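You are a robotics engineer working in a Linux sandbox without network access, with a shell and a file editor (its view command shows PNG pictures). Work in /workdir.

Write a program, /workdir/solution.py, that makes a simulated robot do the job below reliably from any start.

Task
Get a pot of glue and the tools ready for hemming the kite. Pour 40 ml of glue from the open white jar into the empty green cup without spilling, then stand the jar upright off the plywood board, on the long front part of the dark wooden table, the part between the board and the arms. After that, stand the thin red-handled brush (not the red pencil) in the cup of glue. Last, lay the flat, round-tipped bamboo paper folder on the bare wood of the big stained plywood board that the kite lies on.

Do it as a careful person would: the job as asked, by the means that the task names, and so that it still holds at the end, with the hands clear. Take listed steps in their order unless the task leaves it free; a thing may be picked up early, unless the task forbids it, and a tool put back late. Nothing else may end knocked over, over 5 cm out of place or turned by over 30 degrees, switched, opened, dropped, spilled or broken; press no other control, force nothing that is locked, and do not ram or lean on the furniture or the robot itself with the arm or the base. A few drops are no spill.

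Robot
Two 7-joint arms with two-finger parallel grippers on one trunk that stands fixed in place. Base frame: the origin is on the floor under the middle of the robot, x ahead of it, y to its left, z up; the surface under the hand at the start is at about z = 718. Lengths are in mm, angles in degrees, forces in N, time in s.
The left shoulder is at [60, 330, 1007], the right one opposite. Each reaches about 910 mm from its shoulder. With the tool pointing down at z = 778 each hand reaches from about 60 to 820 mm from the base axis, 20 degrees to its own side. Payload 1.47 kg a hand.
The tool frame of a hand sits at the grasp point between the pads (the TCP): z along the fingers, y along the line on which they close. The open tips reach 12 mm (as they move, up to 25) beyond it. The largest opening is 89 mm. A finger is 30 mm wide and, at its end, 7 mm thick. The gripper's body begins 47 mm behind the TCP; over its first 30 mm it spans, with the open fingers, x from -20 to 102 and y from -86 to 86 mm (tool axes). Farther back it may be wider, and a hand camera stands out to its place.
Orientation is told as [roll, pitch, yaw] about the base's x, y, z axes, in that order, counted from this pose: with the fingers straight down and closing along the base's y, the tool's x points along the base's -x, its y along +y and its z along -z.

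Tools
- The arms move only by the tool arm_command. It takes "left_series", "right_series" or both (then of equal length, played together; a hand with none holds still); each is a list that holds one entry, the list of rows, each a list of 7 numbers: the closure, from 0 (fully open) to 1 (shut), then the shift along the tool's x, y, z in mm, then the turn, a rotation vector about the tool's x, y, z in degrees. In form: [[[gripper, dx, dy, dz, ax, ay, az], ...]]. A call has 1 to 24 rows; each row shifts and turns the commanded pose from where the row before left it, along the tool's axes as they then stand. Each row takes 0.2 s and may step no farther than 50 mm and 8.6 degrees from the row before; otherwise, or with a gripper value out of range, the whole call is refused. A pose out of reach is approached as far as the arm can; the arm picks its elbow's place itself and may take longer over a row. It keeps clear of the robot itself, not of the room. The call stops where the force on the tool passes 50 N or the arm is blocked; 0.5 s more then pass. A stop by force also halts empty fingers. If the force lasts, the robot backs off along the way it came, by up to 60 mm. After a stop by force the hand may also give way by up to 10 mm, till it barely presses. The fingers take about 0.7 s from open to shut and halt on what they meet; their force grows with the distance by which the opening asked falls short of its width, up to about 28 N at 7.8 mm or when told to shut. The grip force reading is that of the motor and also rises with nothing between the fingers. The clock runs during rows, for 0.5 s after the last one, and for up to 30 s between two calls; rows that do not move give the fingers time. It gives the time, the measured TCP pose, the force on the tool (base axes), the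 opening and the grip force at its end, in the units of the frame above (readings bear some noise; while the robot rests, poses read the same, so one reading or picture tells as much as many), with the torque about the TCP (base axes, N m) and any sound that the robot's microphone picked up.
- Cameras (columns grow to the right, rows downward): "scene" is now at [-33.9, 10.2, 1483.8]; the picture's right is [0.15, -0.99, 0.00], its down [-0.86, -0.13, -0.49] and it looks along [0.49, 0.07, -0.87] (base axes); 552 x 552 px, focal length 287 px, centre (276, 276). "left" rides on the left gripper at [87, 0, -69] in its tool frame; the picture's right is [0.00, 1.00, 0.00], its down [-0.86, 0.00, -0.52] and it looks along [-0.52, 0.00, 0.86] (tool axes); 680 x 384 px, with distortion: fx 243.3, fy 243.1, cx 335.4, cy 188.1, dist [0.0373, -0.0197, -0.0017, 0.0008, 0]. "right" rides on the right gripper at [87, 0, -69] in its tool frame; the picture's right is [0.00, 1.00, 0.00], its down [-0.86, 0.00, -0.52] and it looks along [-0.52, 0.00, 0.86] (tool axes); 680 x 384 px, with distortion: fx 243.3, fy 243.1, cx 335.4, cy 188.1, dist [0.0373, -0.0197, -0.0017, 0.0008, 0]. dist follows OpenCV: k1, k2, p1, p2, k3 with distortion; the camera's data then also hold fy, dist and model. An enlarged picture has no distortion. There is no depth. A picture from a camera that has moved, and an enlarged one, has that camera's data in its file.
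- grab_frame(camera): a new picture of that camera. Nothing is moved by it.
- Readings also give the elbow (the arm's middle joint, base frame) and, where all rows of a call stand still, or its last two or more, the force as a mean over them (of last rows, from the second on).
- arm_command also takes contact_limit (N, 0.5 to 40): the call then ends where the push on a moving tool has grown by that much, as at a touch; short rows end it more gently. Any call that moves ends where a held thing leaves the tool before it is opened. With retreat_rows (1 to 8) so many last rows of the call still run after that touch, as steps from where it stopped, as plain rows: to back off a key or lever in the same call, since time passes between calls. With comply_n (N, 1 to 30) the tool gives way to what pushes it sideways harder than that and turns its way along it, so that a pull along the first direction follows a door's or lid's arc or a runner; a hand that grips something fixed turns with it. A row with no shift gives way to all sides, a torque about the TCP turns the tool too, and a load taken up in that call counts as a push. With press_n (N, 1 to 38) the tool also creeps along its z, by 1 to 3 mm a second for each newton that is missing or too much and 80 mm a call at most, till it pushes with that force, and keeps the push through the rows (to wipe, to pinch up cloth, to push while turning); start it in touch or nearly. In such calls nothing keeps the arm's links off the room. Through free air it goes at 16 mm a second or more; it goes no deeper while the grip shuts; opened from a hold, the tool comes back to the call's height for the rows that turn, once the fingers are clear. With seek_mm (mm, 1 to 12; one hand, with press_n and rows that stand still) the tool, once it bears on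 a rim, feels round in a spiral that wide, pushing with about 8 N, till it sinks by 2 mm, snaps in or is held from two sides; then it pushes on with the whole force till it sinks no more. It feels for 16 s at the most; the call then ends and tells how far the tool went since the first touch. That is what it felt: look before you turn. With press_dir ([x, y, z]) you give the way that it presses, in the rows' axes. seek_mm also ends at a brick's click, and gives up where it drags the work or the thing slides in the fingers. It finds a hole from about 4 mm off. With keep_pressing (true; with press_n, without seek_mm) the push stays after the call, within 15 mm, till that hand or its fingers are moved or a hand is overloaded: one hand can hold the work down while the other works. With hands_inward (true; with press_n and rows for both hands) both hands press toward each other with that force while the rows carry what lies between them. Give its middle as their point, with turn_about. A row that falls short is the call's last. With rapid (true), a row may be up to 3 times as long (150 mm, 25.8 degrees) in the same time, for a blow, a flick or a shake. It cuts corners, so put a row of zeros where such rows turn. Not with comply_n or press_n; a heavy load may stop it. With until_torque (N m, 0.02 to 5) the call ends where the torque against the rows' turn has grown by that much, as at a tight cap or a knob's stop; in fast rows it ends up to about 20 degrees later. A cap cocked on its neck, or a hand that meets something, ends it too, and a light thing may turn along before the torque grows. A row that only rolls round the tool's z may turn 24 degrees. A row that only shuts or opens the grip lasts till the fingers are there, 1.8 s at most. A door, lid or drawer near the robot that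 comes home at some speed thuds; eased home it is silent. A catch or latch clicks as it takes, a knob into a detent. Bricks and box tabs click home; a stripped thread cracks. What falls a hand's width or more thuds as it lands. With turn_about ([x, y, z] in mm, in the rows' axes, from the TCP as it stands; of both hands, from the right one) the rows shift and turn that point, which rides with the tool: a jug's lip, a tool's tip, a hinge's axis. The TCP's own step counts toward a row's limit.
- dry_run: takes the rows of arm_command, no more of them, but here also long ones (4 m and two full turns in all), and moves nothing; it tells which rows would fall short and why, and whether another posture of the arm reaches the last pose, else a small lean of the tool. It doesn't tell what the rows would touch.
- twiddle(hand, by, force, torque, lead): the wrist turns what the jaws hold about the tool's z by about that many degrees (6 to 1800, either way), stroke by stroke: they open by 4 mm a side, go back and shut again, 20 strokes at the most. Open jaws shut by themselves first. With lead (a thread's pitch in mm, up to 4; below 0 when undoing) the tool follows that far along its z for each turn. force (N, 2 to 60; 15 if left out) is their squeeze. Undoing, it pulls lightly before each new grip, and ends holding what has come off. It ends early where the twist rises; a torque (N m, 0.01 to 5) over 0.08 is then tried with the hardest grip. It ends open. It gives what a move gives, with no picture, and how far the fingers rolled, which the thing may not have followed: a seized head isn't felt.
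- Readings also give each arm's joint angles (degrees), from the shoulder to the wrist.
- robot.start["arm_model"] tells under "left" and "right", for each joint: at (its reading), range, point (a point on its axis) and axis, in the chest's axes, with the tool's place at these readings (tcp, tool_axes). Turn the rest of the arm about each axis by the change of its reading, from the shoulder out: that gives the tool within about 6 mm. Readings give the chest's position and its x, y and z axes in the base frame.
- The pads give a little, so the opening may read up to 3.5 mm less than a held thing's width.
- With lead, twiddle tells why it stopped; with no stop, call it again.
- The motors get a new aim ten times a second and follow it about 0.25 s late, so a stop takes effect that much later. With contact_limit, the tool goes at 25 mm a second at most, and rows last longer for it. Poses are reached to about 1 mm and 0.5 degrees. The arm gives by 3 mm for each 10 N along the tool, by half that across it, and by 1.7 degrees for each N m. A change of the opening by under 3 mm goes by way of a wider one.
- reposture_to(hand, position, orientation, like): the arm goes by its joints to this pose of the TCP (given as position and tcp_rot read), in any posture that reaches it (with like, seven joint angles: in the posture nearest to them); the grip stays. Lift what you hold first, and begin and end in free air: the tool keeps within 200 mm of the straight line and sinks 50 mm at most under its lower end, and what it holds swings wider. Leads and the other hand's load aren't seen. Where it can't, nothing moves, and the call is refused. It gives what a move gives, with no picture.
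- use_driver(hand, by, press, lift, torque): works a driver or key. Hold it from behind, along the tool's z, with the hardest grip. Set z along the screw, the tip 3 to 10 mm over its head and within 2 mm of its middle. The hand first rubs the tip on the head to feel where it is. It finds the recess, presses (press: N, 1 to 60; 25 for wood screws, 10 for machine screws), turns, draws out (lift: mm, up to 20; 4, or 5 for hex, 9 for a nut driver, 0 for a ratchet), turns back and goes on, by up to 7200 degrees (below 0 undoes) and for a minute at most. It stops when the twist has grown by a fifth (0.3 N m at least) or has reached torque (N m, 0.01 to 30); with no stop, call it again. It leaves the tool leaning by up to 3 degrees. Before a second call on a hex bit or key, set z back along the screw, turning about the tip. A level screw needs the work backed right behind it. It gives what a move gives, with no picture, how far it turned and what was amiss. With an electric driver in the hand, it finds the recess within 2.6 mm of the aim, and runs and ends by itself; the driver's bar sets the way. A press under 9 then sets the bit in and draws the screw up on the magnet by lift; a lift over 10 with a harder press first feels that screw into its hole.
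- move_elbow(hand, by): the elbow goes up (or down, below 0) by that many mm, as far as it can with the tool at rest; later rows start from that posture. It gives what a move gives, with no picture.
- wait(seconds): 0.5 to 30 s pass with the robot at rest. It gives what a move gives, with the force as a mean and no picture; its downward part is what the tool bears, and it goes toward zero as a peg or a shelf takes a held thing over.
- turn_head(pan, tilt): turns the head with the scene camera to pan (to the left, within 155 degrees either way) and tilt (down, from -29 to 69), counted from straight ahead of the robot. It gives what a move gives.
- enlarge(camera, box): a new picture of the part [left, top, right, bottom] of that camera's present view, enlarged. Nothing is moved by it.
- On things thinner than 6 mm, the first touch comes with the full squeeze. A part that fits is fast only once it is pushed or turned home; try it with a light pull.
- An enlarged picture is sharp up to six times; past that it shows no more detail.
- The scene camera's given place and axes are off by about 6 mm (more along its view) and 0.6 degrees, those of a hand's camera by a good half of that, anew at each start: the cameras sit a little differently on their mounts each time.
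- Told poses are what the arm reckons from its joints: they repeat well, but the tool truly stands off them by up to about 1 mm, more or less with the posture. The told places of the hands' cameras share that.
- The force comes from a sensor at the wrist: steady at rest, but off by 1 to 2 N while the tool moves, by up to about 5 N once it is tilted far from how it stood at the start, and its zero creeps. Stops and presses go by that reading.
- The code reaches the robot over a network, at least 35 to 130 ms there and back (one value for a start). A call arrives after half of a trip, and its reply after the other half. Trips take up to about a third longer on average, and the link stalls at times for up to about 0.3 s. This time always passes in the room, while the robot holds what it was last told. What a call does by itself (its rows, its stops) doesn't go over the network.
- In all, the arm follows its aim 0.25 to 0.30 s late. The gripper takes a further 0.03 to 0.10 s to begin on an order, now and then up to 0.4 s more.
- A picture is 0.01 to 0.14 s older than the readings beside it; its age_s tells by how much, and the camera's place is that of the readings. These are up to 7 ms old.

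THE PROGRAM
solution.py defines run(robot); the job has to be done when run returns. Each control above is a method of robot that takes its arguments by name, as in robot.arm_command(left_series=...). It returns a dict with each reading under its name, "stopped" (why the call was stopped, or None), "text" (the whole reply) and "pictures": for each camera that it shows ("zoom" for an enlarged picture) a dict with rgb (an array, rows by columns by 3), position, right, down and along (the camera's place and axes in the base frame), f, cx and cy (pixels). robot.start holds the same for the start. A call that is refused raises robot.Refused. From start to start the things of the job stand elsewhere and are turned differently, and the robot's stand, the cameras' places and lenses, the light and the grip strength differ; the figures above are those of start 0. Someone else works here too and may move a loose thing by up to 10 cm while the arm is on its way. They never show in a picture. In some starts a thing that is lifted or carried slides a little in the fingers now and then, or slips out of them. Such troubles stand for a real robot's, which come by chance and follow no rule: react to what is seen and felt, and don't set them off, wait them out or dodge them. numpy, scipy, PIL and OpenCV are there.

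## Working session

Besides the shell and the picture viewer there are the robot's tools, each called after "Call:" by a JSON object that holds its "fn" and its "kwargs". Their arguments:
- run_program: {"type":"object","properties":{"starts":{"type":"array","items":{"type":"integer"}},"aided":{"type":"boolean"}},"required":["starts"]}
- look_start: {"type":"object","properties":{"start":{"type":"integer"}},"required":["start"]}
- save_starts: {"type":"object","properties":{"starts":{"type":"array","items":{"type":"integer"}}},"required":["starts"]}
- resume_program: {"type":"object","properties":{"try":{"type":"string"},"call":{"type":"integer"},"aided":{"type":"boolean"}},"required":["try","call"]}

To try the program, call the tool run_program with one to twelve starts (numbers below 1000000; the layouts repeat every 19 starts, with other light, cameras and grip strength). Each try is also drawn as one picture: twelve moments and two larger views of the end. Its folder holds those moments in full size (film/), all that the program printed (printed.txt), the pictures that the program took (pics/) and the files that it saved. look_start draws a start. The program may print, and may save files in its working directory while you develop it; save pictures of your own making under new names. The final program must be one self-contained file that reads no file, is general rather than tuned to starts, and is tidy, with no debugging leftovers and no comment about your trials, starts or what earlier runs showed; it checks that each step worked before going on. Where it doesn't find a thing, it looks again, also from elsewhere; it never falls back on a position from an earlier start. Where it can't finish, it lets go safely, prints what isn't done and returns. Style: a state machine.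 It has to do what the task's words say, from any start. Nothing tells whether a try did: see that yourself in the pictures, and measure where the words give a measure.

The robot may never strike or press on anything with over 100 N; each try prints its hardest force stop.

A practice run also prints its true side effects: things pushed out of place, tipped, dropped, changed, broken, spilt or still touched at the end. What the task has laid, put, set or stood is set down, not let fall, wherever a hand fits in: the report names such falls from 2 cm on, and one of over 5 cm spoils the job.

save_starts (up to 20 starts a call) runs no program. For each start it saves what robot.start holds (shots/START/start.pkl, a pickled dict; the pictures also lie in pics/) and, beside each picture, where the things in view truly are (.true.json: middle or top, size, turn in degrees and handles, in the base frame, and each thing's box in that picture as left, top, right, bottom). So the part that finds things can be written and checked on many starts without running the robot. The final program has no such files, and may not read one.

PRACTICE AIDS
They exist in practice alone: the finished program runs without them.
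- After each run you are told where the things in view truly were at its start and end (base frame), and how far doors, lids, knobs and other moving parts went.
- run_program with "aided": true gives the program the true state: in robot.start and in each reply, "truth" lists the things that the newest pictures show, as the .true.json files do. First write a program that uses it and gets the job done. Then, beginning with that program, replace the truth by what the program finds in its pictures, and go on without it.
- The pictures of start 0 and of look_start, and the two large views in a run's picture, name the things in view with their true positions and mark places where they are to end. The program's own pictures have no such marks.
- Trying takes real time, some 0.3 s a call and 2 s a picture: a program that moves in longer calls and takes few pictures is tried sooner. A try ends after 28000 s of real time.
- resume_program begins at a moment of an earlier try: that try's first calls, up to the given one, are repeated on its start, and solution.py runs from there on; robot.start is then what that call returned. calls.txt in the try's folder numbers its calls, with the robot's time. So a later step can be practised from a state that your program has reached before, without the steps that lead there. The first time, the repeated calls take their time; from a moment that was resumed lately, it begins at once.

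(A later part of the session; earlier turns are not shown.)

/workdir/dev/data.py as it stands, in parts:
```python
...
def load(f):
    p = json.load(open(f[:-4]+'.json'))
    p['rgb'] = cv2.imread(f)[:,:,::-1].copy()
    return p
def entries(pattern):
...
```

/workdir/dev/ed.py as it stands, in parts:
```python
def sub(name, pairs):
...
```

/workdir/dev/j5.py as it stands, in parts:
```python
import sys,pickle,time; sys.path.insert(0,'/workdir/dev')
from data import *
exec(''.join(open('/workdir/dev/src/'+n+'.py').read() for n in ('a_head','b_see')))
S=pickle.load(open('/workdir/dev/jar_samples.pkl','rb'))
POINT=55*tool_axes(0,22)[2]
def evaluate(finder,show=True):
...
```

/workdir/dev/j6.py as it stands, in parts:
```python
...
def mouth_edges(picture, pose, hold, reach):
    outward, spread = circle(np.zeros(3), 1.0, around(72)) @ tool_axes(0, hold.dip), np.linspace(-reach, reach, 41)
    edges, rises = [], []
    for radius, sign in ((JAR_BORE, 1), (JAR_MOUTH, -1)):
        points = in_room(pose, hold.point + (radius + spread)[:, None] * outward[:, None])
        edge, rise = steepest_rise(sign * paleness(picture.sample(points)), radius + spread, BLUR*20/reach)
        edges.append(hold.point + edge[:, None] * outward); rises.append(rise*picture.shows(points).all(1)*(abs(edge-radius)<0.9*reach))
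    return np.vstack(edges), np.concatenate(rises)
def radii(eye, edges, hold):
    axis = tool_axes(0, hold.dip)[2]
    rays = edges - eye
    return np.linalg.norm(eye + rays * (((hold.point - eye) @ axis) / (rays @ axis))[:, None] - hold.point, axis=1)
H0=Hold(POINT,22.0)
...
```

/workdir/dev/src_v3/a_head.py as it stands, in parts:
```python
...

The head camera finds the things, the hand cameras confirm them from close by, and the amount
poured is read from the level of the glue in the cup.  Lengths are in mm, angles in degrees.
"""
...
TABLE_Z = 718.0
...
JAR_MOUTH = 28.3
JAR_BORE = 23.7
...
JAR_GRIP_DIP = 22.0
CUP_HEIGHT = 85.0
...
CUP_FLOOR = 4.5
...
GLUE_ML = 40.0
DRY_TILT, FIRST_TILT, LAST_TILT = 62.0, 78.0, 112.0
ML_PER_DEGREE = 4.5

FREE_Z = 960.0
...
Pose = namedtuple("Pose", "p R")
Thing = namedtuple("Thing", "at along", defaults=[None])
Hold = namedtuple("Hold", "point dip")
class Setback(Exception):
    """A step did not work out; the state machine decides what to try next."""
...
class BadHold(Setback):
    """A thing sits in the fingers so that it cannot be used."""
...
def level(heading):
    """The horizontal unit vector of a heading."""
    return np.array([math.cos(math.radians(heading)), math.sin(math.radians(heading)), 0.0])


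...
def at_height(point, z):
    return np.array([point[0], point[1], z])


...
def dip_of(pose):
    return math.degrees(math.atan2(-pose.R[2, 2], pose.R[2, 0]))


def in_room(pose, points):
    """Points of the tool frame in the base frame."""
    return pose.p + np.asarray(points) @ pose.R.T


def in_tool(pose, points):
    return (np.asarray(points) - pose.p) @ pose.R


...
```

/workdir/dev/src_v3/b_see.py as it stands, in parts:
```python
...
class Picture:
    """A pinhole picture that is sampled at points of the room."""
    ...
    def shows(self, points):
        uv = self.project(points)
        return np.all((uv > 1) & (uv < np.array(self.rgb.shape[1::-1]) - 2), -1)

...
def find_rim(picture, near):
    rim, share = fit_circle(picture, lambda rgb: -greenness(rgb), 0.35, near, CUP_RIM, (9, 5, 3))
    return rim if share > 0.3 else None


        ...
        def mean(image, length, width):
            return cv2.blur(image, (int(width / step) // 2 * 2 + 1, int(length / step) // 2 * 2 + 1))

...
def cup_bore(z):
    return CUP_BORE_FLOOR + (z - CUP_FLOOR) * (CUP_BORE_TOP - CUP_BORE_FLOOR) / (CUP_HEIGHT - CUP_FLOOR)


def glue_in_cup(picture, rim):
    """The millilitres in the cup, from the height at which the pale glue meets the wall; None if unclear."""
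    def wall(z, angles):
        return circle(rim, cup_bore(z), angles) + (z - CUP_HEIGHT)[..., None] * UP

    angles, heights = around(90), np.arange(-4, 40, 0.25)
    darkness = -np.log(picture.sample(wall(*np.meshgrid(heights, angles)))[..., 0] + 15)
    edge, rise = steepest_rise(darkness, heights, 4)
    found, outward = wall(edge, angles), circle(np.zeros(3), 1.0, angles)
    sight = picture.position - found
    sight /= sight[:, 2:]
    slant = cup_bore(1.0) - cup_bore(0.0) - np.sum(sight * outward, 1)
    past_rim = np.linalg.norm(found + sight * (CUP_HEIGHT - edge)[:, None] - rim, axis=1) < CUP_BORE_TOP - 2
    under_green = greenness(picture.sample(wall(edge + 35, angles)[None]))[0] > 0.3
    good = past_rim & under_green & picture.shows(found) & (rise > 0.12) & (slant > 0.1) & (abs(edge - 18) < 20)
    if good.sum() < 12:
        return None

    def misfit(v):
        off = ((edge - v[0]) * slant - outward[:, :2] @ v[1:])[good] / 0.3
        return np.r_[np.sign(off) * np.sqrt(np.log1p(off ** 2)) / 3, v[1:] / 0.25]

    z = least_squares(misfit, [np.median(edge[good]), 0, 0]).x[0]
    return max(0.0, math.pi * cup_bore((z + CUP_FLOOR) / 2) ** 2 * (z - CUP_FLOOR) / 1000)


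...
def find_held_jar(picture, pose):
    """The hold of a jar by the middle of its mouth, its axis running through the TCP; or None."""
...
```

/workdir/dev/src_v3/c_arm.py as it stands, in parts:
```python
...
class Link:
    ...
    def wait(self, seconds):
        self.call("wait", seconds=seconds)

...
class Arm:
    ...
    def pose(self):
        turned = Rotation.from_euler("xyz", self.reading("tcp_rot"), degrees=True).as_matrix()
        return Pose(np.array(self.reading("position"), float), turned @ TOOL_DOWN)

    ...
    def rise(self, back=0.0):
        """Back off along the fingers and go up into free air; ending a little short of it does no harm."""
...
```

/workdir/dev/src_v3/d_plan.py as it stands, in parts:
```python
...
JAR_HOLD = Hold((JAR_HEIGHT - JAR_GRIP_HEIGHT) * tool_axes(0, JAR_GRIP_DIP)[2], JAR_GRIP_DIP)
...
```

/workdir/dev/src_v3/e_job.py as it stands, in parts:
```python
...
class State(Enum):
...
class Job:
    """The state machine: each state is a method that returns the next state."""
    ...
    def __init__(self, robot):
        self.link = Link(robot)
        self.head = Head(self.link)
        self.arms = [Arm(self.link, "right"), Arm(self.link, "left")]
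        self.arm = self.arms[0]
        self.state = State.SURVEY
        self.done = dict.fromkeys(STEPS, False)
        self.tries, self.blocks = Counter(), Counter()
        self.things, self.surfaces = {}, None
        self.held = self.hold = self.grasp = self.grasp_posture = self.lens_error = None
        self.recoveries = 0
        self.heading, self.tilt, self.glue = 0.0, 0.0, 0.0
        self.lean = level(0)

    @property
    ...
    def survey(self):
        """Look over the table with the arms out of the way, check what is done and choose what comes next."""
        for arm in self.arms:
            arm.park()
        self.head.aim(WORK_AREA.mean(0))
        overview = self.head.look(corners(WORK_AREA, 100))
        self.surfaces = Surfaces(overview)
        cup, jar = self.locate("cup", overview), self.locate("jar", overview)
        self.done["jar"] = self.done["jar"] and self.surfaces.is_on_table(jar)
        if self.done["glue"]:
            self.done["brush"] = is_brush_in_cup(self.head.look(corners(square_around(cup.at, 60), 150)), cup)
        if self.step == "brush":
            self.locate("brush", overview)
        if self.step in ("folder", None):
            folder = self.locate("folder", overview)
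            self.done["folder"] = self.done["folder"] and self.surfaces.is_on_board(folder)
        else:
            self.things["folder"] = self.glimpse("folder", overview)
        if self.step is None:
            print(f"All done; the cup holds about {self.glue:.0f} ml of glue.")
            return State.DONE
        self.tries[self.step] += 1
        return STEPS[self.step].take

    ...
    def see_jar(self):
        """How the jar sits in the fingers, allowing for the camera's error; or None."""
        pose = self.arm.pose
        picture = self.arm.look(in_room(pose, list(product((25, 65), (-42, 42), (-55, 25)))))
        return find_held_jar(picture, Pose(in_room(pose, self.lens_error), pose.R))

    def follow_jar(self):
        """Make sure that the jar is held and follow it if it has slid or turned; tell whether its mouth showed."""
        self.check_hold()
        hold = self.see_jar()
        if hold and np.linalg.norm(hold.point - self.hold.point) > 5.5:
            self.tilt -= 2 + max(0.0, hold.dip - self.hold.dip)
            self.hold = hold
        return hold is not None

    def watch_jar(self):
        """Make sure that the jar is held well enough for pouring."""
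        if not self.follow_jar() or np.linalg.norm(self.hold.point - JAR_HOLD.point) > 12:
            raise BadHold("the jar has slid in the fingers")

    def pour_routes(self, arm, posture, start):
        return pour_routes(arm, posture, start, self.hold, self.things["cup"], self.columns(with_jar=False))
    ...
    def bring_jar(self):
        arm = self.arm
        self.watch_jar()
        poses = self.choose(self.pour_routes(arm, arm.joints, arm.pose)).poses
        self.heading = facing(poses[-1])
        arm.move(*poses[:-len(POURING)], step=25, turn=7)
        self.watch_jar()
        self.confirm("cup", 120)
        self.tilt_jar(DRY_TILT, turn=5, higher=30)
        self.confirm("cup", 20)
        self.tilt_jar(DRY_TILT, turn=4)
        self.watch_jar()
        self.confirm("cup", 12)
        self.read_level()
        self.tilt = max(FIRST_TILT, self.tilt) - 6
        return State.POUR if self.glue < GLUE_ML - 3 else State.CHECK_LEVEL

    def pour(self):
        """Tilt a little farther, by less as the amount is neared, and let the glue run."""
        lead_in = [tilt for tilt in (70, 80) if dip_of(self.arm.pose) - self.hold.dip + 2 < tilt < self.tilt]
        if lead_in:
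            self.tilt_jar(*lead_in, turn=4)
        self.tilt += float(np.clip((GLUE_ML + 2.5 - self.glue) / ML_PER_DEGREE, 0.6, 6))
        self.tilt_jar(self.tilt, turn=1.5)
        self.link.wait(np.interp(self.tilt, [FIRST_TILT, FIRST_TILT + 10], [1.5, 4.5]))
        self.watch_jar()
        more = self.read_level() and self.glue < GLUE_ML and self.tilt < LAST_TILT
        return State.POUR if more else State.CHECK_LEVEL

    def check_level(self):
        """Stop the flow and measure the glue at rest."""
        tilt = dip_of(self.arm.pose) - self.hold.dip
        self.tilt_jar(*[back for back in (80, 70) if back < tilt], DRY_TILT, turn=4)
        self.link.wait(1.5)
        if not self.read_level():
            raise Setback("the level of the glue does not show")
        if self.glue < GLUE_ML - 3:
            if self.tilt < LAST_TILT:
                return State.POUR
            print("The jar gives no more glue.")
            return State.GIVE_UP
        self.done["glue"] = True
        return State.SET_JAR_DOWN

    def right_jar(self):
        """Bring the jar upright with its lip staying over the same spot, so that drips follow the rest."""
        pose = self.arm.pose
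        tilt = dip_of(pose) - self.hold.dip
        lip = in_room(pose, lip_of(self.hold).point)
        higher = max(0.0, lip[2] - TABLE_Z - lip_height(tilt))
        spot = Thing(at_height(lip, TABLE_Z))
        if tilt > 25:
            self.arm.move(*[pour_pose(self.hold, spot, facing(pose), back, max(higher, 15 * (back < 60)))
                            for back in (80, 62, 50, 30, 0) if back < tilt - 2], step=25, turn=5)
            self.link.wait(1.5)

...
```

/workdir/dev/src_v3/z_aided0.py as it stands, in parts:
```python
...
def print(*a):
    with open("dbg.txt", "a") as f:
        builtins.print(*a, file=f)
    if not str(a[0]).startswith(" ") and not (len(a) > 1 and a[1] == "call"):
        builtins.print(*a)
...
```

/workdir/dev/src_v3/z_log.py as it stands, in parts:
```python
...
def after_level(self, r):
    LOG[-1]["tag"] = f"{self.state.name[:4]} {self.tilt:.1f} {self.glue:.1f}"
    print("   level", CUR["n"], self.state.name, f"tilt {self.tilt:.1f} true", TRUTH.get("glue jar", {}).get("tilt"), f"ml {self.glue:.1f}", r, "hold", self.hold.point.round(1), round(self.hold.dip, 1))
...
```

```bash
cd /workdir; cat > dev/j8.py <<'EOF'
import sys; sys.path.insert(0,'/workdir/dev')
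from j5 import *
refs={}; G={}
for s in S:
    P=Picture(load(s['file'])); pose=Pose(*s['pose'])
    if s['state']=='TAKE_JAR':
        refs[s['run'],s['n']]=find_held_jar(P,pose); continue
    r=refs.get((s['run'],s['ref']))
    if r is None: continue
    h=find_held_jar(P,Pose(in_room(pose,r.point-POINT),pose.R))
    if h and 5.5<np.linalg.norm(h.point-POINT)<12.5: G.setdefault((s['run'],s['ref']),[]).append((s['dip']-22,h.dip-22,r.dip-22,s['tilt']))
for k,v in G.items():
    v=np.array(v); print(k[0],len(v),'true %.1f'%v[-1,0],'est',v[:6,1].tolist(),'ref',v[0,2])
print('ref dips',np.mean([r.dip-22 for r in refs.values() if r]).round(2),np.std([r.dip-22 for r in refs.values() if r]).round(2))
EOF
python3 dev/j8.py; cat > dev/s8.py <<'EOF'
import sys; sys.path.insert(0,'/workdir/dev')
from data import *
src=''.join(open('/workdir/dev/src/'+n+'.py').read() for n in ('a_head','b_see'))
src=src.replace("    return max(0.0, math.pi * cup_bore((z","    seen=past_rim & under_green & picture.shows(found) & (slant > 0.1)\n    OUT[:]=[np.mean(edge[seen]<(z+CUP_FLOOR)/2), np.mean(rise[seen]<0.12)]\n    return max(0.0, math.pi * cup_bore((z")
OUT=[]; exec(src); R={}
for pat in ('014*','01[6-9]*','02[01]*'):
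  for e in entries(pat):
    if e.get('tag','')[:3]=='CHE' and e['truth']['cup']:
        P=Picture(load(e['file'])); rim=find_rim(P,at_height(np.array(e['truth']['cup']['centre'],float),TABLE_Z+CUP_HEIGHT))
        g=rim is not None and glue_in_cup(P,rim)
        if g and 15<g<48: R.setdefault(e['run'],[]).append(f"{g:.0f}/{OUT[0]*100:.0f}/{OUT[1]*100:.0f}")
print(' | '.join(k[1:].replace('_start','.')+' '+' '.join(v) for k,v in R.items()))
EOF
python3 dev/s8.py
```

```text
015_start3 1 true -3.5 est [-7.0] ref 3.0
017_start0 2 true 3.3 est [3.0, 3.5] ref 2.0
018_start0 5 true 3.0 est [2.0, 2.0, 3.0, 2.0, 4.0] ref 2.0
018_start0 5 true -3.7 est [0.0, -0.5, 0.0, 1.0, 0.0] ref 1.5
019_start0 1 true 1.2 est [-3.5] ref 1.5
021_start4 1 true -0.5 est [-8.0] ref 3.5
022_start16 3 true 1.8 est [1.0, 2.5, 3.0] ref -1.5
022_start6 2 true 0.6 est [2.5, 2.5] ref -1.5
ref dips 2.04 3.13
14.14 29/16/5 34/13/2 41/16/13 | 14.15 41/12/0 | 14.25 35/9/0 36/11/0 | 14.3 39/11/6 | 14.30 42/17/14 | 14.36 31/38/13 40/21/8 | 16.0 41/3/0 | 16.25 41/5/2 | 16.3 37/15/0 | 17.0 34/3/14 45/0/0 | 18.0 43/18/17 | 19.0 21/44/22 32/47/15 32/36/17 32/32/21 33/4/2 36/4/6 46/0/0 | 19.3 32/46/0 32/44/0 36/41/7 37/39/7 37/34/5 40/32/8 42/20/3 46/17/0 46/17/0 46/22/3 | 20.0 43/3/2 | 21.1 45/6/0
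```

```bash
cd /workdir; cat > dev/j9.py <<'EOF'
import sys; sys.path.insert(0,'/workdir/dev')
import j6
from j6 import *
def fit(P,pose,h,r0,w0,prior,free):
    eye=in_tool(pose,P.position)
    for reach in (4,2.5,2):
        e,w=mouth_edges(P,pose,h,reach); good=(w>LEAST)&(w0>LEAST)&USE
        def misfit(v):
            off=(radii(eye,e,Hold(v[:3],v[3]))-r0)[good]/(SIG*reach/2)
            return np.r_[np.sign(off)*np.sqrt(np.log1p(off**2)), (v[3]-22)/prior]
        v=least_squares(misfit,[*h.point,h.dip]).x; h=Hold(v[:3],v[3])
    return h
NOM=np.repeat([JAR_BORE,JAR_MOUTH],72)
def new2(P,pose,ref):
    if ref is None:
        h=find_held_jar(P,pose)
        if h is None: return None
        h=fit(P,pose,Hold(h.point,22.0),NOM,np.ones(144),0.01,False)
        err=h.point-POINT; pose=Pose(in_room(pose,err),pose.R)
        e,r=mouth_edges(P,pose,H0,2)
        return (err,np.linalg.norm(e-POINT,axis=1),r) if DIFF else (err,NOM,np.ones(144))
    err,r0,w0=ref
    pose=Pose(in_room(pose,err),pose.R); h=find_held_jar(P,pose)
    if h is None: return None
    if np.linalg.norm(h.point-POINT)<13: h=Hold(h.point,22.0)
    return fit(P,pose,h,r0,w0,PRIOR,True)
for j6.BLUR,LEAST,SIG,PRIOR,DIFF,inner in ((0.25,0.08,0.2,2,1,0),(0.25,0.08,0.2,2,0,0),(0.25,0.08,0.2,2,1,1),(0.25,0.08,0.2,2,0,1),(0.25,0.2,0.2,2,1,0)):
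    USE=np.arange(144)<(72 if inner else 144)
    print(LEAST,PRIOR,DIFF,inner); rows=evaluate(new2); G={}
    for r in rows:
        if abs(r[3]-22)>1.0: G.setdefault((r[5],round(r[3]-22)>0),[]).append((r[3]-22,r[0]))
    print(' '.join('%.1f:%.1f±%.1f'%(*np.mean(v,0),np.std(v,0)[1]) for v in G.values() if len(v)>1))
EOF
python3 dev/j9.py | grep -v time
```

```text
0.08 2 1 0
firm 101 dip err mean -0.17 sd 1.07 p95 2.53 max 6.23 | point err 2.2
slid 152 dip err mean 0.19 sd 1.34 p95 3.52 max 5.60 | point err 3.7
1.5:-0.9±0.3 -2.4:3.7±0.5 1.4:0.8±1.5 2.8:-0.8±0.6 3.5:-2.3±1.0 -3.3:2.2±1.0 2.0:-1.1±0.4
0.08 2 0 0
firm 101 dip err mean 3.13 sd 2.30 p95 5.65 max 8.07 | point err 3.1
slid 152 dip err mean 2.34 sd 2.37 p95 5.73 max 8.67 | point err 4.2
1.5:2.7±2.0 -2.4:6.4±1.0 1.4:1.5±2.1 2.8:1.7±2.2 3.5:1.2±1.6 -3.3:4.3±1.3 2.0:1.5±1.4
0.08 2 1 1
firm 101 dip err mean -0.57 sd 2.04 p95 4.16 max 5.71 | point err 2.5
slid 152 dip err mean -0.15 sd 2.30 p95 4.31 max 7.02 | point err 3.5
1.5:-0.3±1.9 -2.4:3.7±0.3 1.4:-0.7±1.1 2.8:-0.9±2.8 3.5:-1.8±1.5 -3.3:2.4±2.1 2.0:-0.8±1.6
0.08 2 0 1
firm 101 dip err mean -0.63 sd 2.57 p95 5.11 max 6.24 | point err 2.5
slid 152 dip err mean 0.11 sd 2.83 p95 5.00 max 6.24 | point err 3.7
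1.5:0.4±2.9 -2.4:2.2±1.1 1.4:-0.5±2.2 2.8:-1.0±2.0 3.5:-0.9±1.7 -3.3:0.6±2.8 2.0:0.0±2.5
0.2 2 1 0
firm 101 dip err mean -0.11 sd 0.74 p95 0.83 max 4.77 | point err 2.2
slid 152 dip err mean 0.00 sd 1.22 p95 2.84 max 5.83 | point err 3.7
1.5:-1.2±0.4 -2.4:3.1±0.4 1.4:1.4±2.0 2.8:-2.0±1.8 3.5:-2.7±0.9 -3.3:1.2±1.6 2.0:-1.2±0.4
```

```bash
cd /workdir; python3 - <<'EOF'
import sys; sys.path.insert(0,'dev')
from ed import sub
sub('a_head',[('''The head camera finds the things, the hand cameras confirm them from close by, and the amount
poured is read from the level of the glue in the cup.  Lengths are in mm, angles in degrees.''',
'''The head camera finds the things and the hand cameras confirm them from close by.  The glue is dosed
by the jar's tilt and checked by its level in the cup.  Lengths are in mm, angles in degrees.'''),
('''DRY_TILT, FIRST_TILT, LAST_TILT = 62.0, 78.0, 112.0
ML_PER_DEGREE = 4.5
''','''DRY_TILT, FIRST_TILT, DOSE_TILT, LAST_TILT = 62.0, 78.5, 93.8, 106.0
ML_PER_DEGREE = 2.5
''')])
sub('b_see',[('''    good = past_rim & under_green & picture.shows(found) & (rise > 0.12) & (slant > 0.1) & (abs(edge - 18) < 20)
''','''    seen = past_rim & under_green & picture.shows(found) & (slant > 0.1)
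    good = seen & (rise > 0.12) & (abs(edge - 18) < 20)
'''),
('''    return max(0.0, math.pi * cup_bore((z + CUP_FLOOR) / 2) ** 2 * (z - CUP_FLOOR) / 1000)
''','''    middle = (z + CUP_FLOOR) / 2
    covered = min(1.0, 0.2 + np.mean(edge[seen] > middle))
    return max(0.0, covered * math.pi * cup_bore(middle) ** 2 * (z - CUP_FLOOR) / 1000)
''')])
sub('e_job',[('''        self.heading, self.tilt, self.glue = 0.0, 0.0, 0.0
        self.lean = level(0)
''','''        self.heading, self.lean = 0.0, level(0)
        self.glue, self.deepest_tilt, self.dose_tilt = 0.0, 0.0, DOSE_TILT
        self.tilts = self.pouring_tilts()
'''),
('''print(f"All done; the cup holds about {self.glue:.0f} ml of glue.")''','''print(f"All done; the level of the glue in the cup reads {self.glue:.0f} ml.")'''),
('''        if hold and np.linalg.norm(hold.point - self.hold.point) > 5.5:
            self.tilt -= 2 + max(0.0, hold.dip - self.hold.dip)
            self.hold = hold
        return hold is not None

    def watch_jar(self):
        """Make sure that the jar is held well enough for pouring."""
        if not self.follow_jar() or np.linalg.norm(self.hold.point - JAR_HOLD.point) > 12:
            raise BadHold("the jar has slid in the fingers")
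''','''        if hold and np.linalg.norm(hold.point - self.hold.point) > 5.5:
            # The picture tells a small turn poorly from a slide, so only a part of it is believed.
            self.hold = Hold(hold.point, hold.dip - np.clip(0.6 * (hold.dip - JAR_GRIP_DIP), -4, 4))
        return hold is not None

    def watch_jar(self):
        """Make sure that the jar is held well enough for pouring; before the glue runs, any slide is worth a new grasp."""
        allowed = 0 if self.deepest_tilt < FIRST_TILT + 3 and self.tries[self.step] < 5 else 12
        if not self.follow_jar() or np.linalg.norm(self.hold.point - JAR_HOLD.point) > allowed:
            raise BadHold("the jar has slid in the fingers")
'''),
])
s=open('dev/src/e_job.py').read()
a=s.index('        self.read_level()\n        self.tilt = max(FIRST_TILT'); b=s.index('    def right_jar(self):')
s=s[:a]+'''        self.read_level()
        if not self.tilts or self.glue > GLUE_ML + 4:
            return State.CHECK_LEVEL
        self.tilts = self.pouring_tilts()
        return State.POUR

    def pouring_tilts(self):
        """Steadily on to the tilt that gives the dose, and staying there till the flow dies down.

        Glue that has once stopped clings to the lip and needs a nudge beyond that tilt to run again.
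        """
        is_stalled = self.deepest_tilt > self.dose_tilt - 9
        onset = [self.dose_tilt + 6] if is_stalled else np.linspace(FIRST_TILT, self.dose_tilt, 7)
        return [*onset, *[self.dose_tilt] * 3]

    def jar_tilt(self):
        return dip_of(self.arm.pose) - self.hold.dip

    def pour(self):
        """Go on to the next tilt, with an eye on the jar, the cup and the level."""
        tilt = self.tilts.pop(0)
        if self.jar_tilt() < 70:
            self.tilt_jar(70, *[on for on in (82, 90) if on < tilt - 5], tilt - 2.5, turn=3)
        self.deepest_tilt = max(self.deepest_tilt, tilt)
        self.tilt_jar(tilt, turn=1.05 if tilt > self.jar_tilt() else 4)
        self.watch_jar()
        if self.read_level() and self.glue > GLUE_ML + 14:
            self.tilts = []
        return State.POUR if self.tilts else State.CHECK_LEVEL

    def check_level(self):
        """Stop the flow and measure the glue at rest; pour more if it is too little."""
        self.tilt_jar(*[back for back in (80, 70) if back < self.jar_tilt()], DRY_TILT, turn=4)
        self.link.wait(1.5)
        if not self.read_level():
            raise Setback("the level of the glue does not show")
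        if self.glue > GLUE_ML - 5:
            self.done["glue"] = True
            return State.SET_JAR_DOWN
        if self.dose_tilt > LAST_TILT:
            print("The jar gives no more glue.")
            return State.GIVE_UP
        self.dose_tilt += min(0.7 * (GLUE_ML - self.glue) / ML_PER_DEGREE, 5)
        self.tilts = self.pouring_tilts()
        return State.POUR

'''+s[b:]
s=s.replace('''        pose = self.arm.pose
        tilt = dip_of(pose) - self.hold.dip
        lip =''','''        pose, tilt = self.arm.pose, self.jar_tilt()
        lip =''')
open('dev/src/e_job.py','w').write(s)
p='dev/src/z_log.py'; s=open(p).read(); s=s.replace('{self.tilt:.1f}','{self.jar_tilt():.1f}'); open(p,'w').write(s)
EOF
grep -n "self\.tilt\b" dev/src/*.py | grep -v z_exp | head; cat > dev/src/z_exp6.py <<'EOF'
_tilt = Job.tilt_jar
def tilt_jar(self, *tilts, **k):
    cup = self.things["cup"]
    if self.state in (State.POUR, State.CHECK_LEVEL):
        self.things["cup"] = Thing(cup.at - 100 * level(self.heading))
    try:
        _tilt(self, *tilts, **k)
    finally:
        self.things["cup"] = cup
Job.tilt_jar = tilt_jar
_read = Job.read_level
def read_level(self):
    try:
        _read(self)
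    except Setback:
        pass
    self.glue = 40.0 if self.state is State.CHECK_LEVEL else 0.0
    if self.state is State.POUR and len(self.tilts) == CASE.get("left"):
        print("R cut at", round(self.deepest_tilt, 1))
        CASE.clear()
        raise Setback("cut")
    return True
Job.read_level = read_level
_check = Job.check_level
def check_level(self):
    _check(self)
    self.right_jar()
    return State.DONE
Job.check_level = check_level
_run = run
def run(robot):
    global CASE
    CASE = {"left": 3 + int(abs(robot.start["left_position"][0]) * 10) % 4}
    _run(robot)
EOF
dev/mk.sh z_log z_exp6; python3 - <<'EOF'
import pickle,glob
for s in range(19):
    try: d=pickle.load(open(f'/workdir/shots/{s}/start.pkl','rb')); print(s,3+int(abs(d['left_position'][0])*10)%4,end=' | ')
    except Exception as e: print(s,'?',end=' | ')
EOF
```

```text
1742 /workdir/solution.py
0 6 | 1 4 | 2 5 | 3 6 | 4 6 | 5 4 | 6 4 | 7 6 | 8 4 | 9 3 | 10 5 | 11 3 | 12 4 | 13 4 | 14 6 | 15 3 | 16 6 | 17 4 | 18 4 | 
```

```bash
cd /workdir && ls dev dev/src runs | head -80 && cat dev/mk.sh && wc -l dev/src/*
```

```text
dev:
base.py
crop.py
cupfit.py
d1.py
data.py
e1.py
e2.py
e3.py
e4a.py
e5.py
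e6.py
ed.py
ev.py
ev2.py
ev3.py
j1.py
j2.py
j3.py
j4.py
j5.py
j6.py
j7.py
j8.py
j9.py
jar_samples.pkl
k2.py
kin.py
lv.py
meas.py
mk.sh
mont.py
p1.py
p2.py
p3.py
p4.py
p5.py
p6.py
pic.py
s1.py
s2.py
s3.py
s4.py
s5.py
s6.py
s7.py
s8.py
src
src_v1
src_v2
src_v3
t1.py
t2.py
t3.py
t4.py
t5.py
t6.py
w1.py
w2.py
w3.py

dev/src:
a_head.py
b_see.py
c_arm.py
d_plan.py
e_job.py
z_aided0.py
z_exp1.py
z_exp2.py
z_exp3.py
z_exp4.py
z_exp5.py
z_exp6.py
z_fault.py
z_log.py

runs:
002_start0
003_start0
#!/bin/bash
cd /workdir/dev/src; F="a_head.py b_see.py c_arm.py d_plan.py e_job.py"; for x in "$@"; do F="$F $x.py"; done
python3 - $F <<'PY'
import sys
parts=[open(f).read().strip('\n') for f in sys.argv[1:]]
open('/workdir/solution.py','w').write('\n\n\n'.join(parts)+'\n')
PY
python3 -m py_compile /workdir/solution.py && wc -l /workdir/solution.py; rm -rf /workdir/__pycache__
  198 dev/src/a_head.py
  398 dev/src/b_see.py
  288 dev/src/c_arm.py
  190 dev/src/d_plan.py
  547 dev/src/e_job.py
   70 dev/src/z_aided0.py
   40 dev/src/z_exp1.py
   67 dev/src/z_exp2.py
   30 dev/src/z_exp3.py
   54 dev/src/z_exp4.py
   30 dev/src/z_exp5.py
   34 dev/src/z_exp6.py
   57 dev/src/z_fault.py
   77 dev/src/z_log.py
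 2080 total
```

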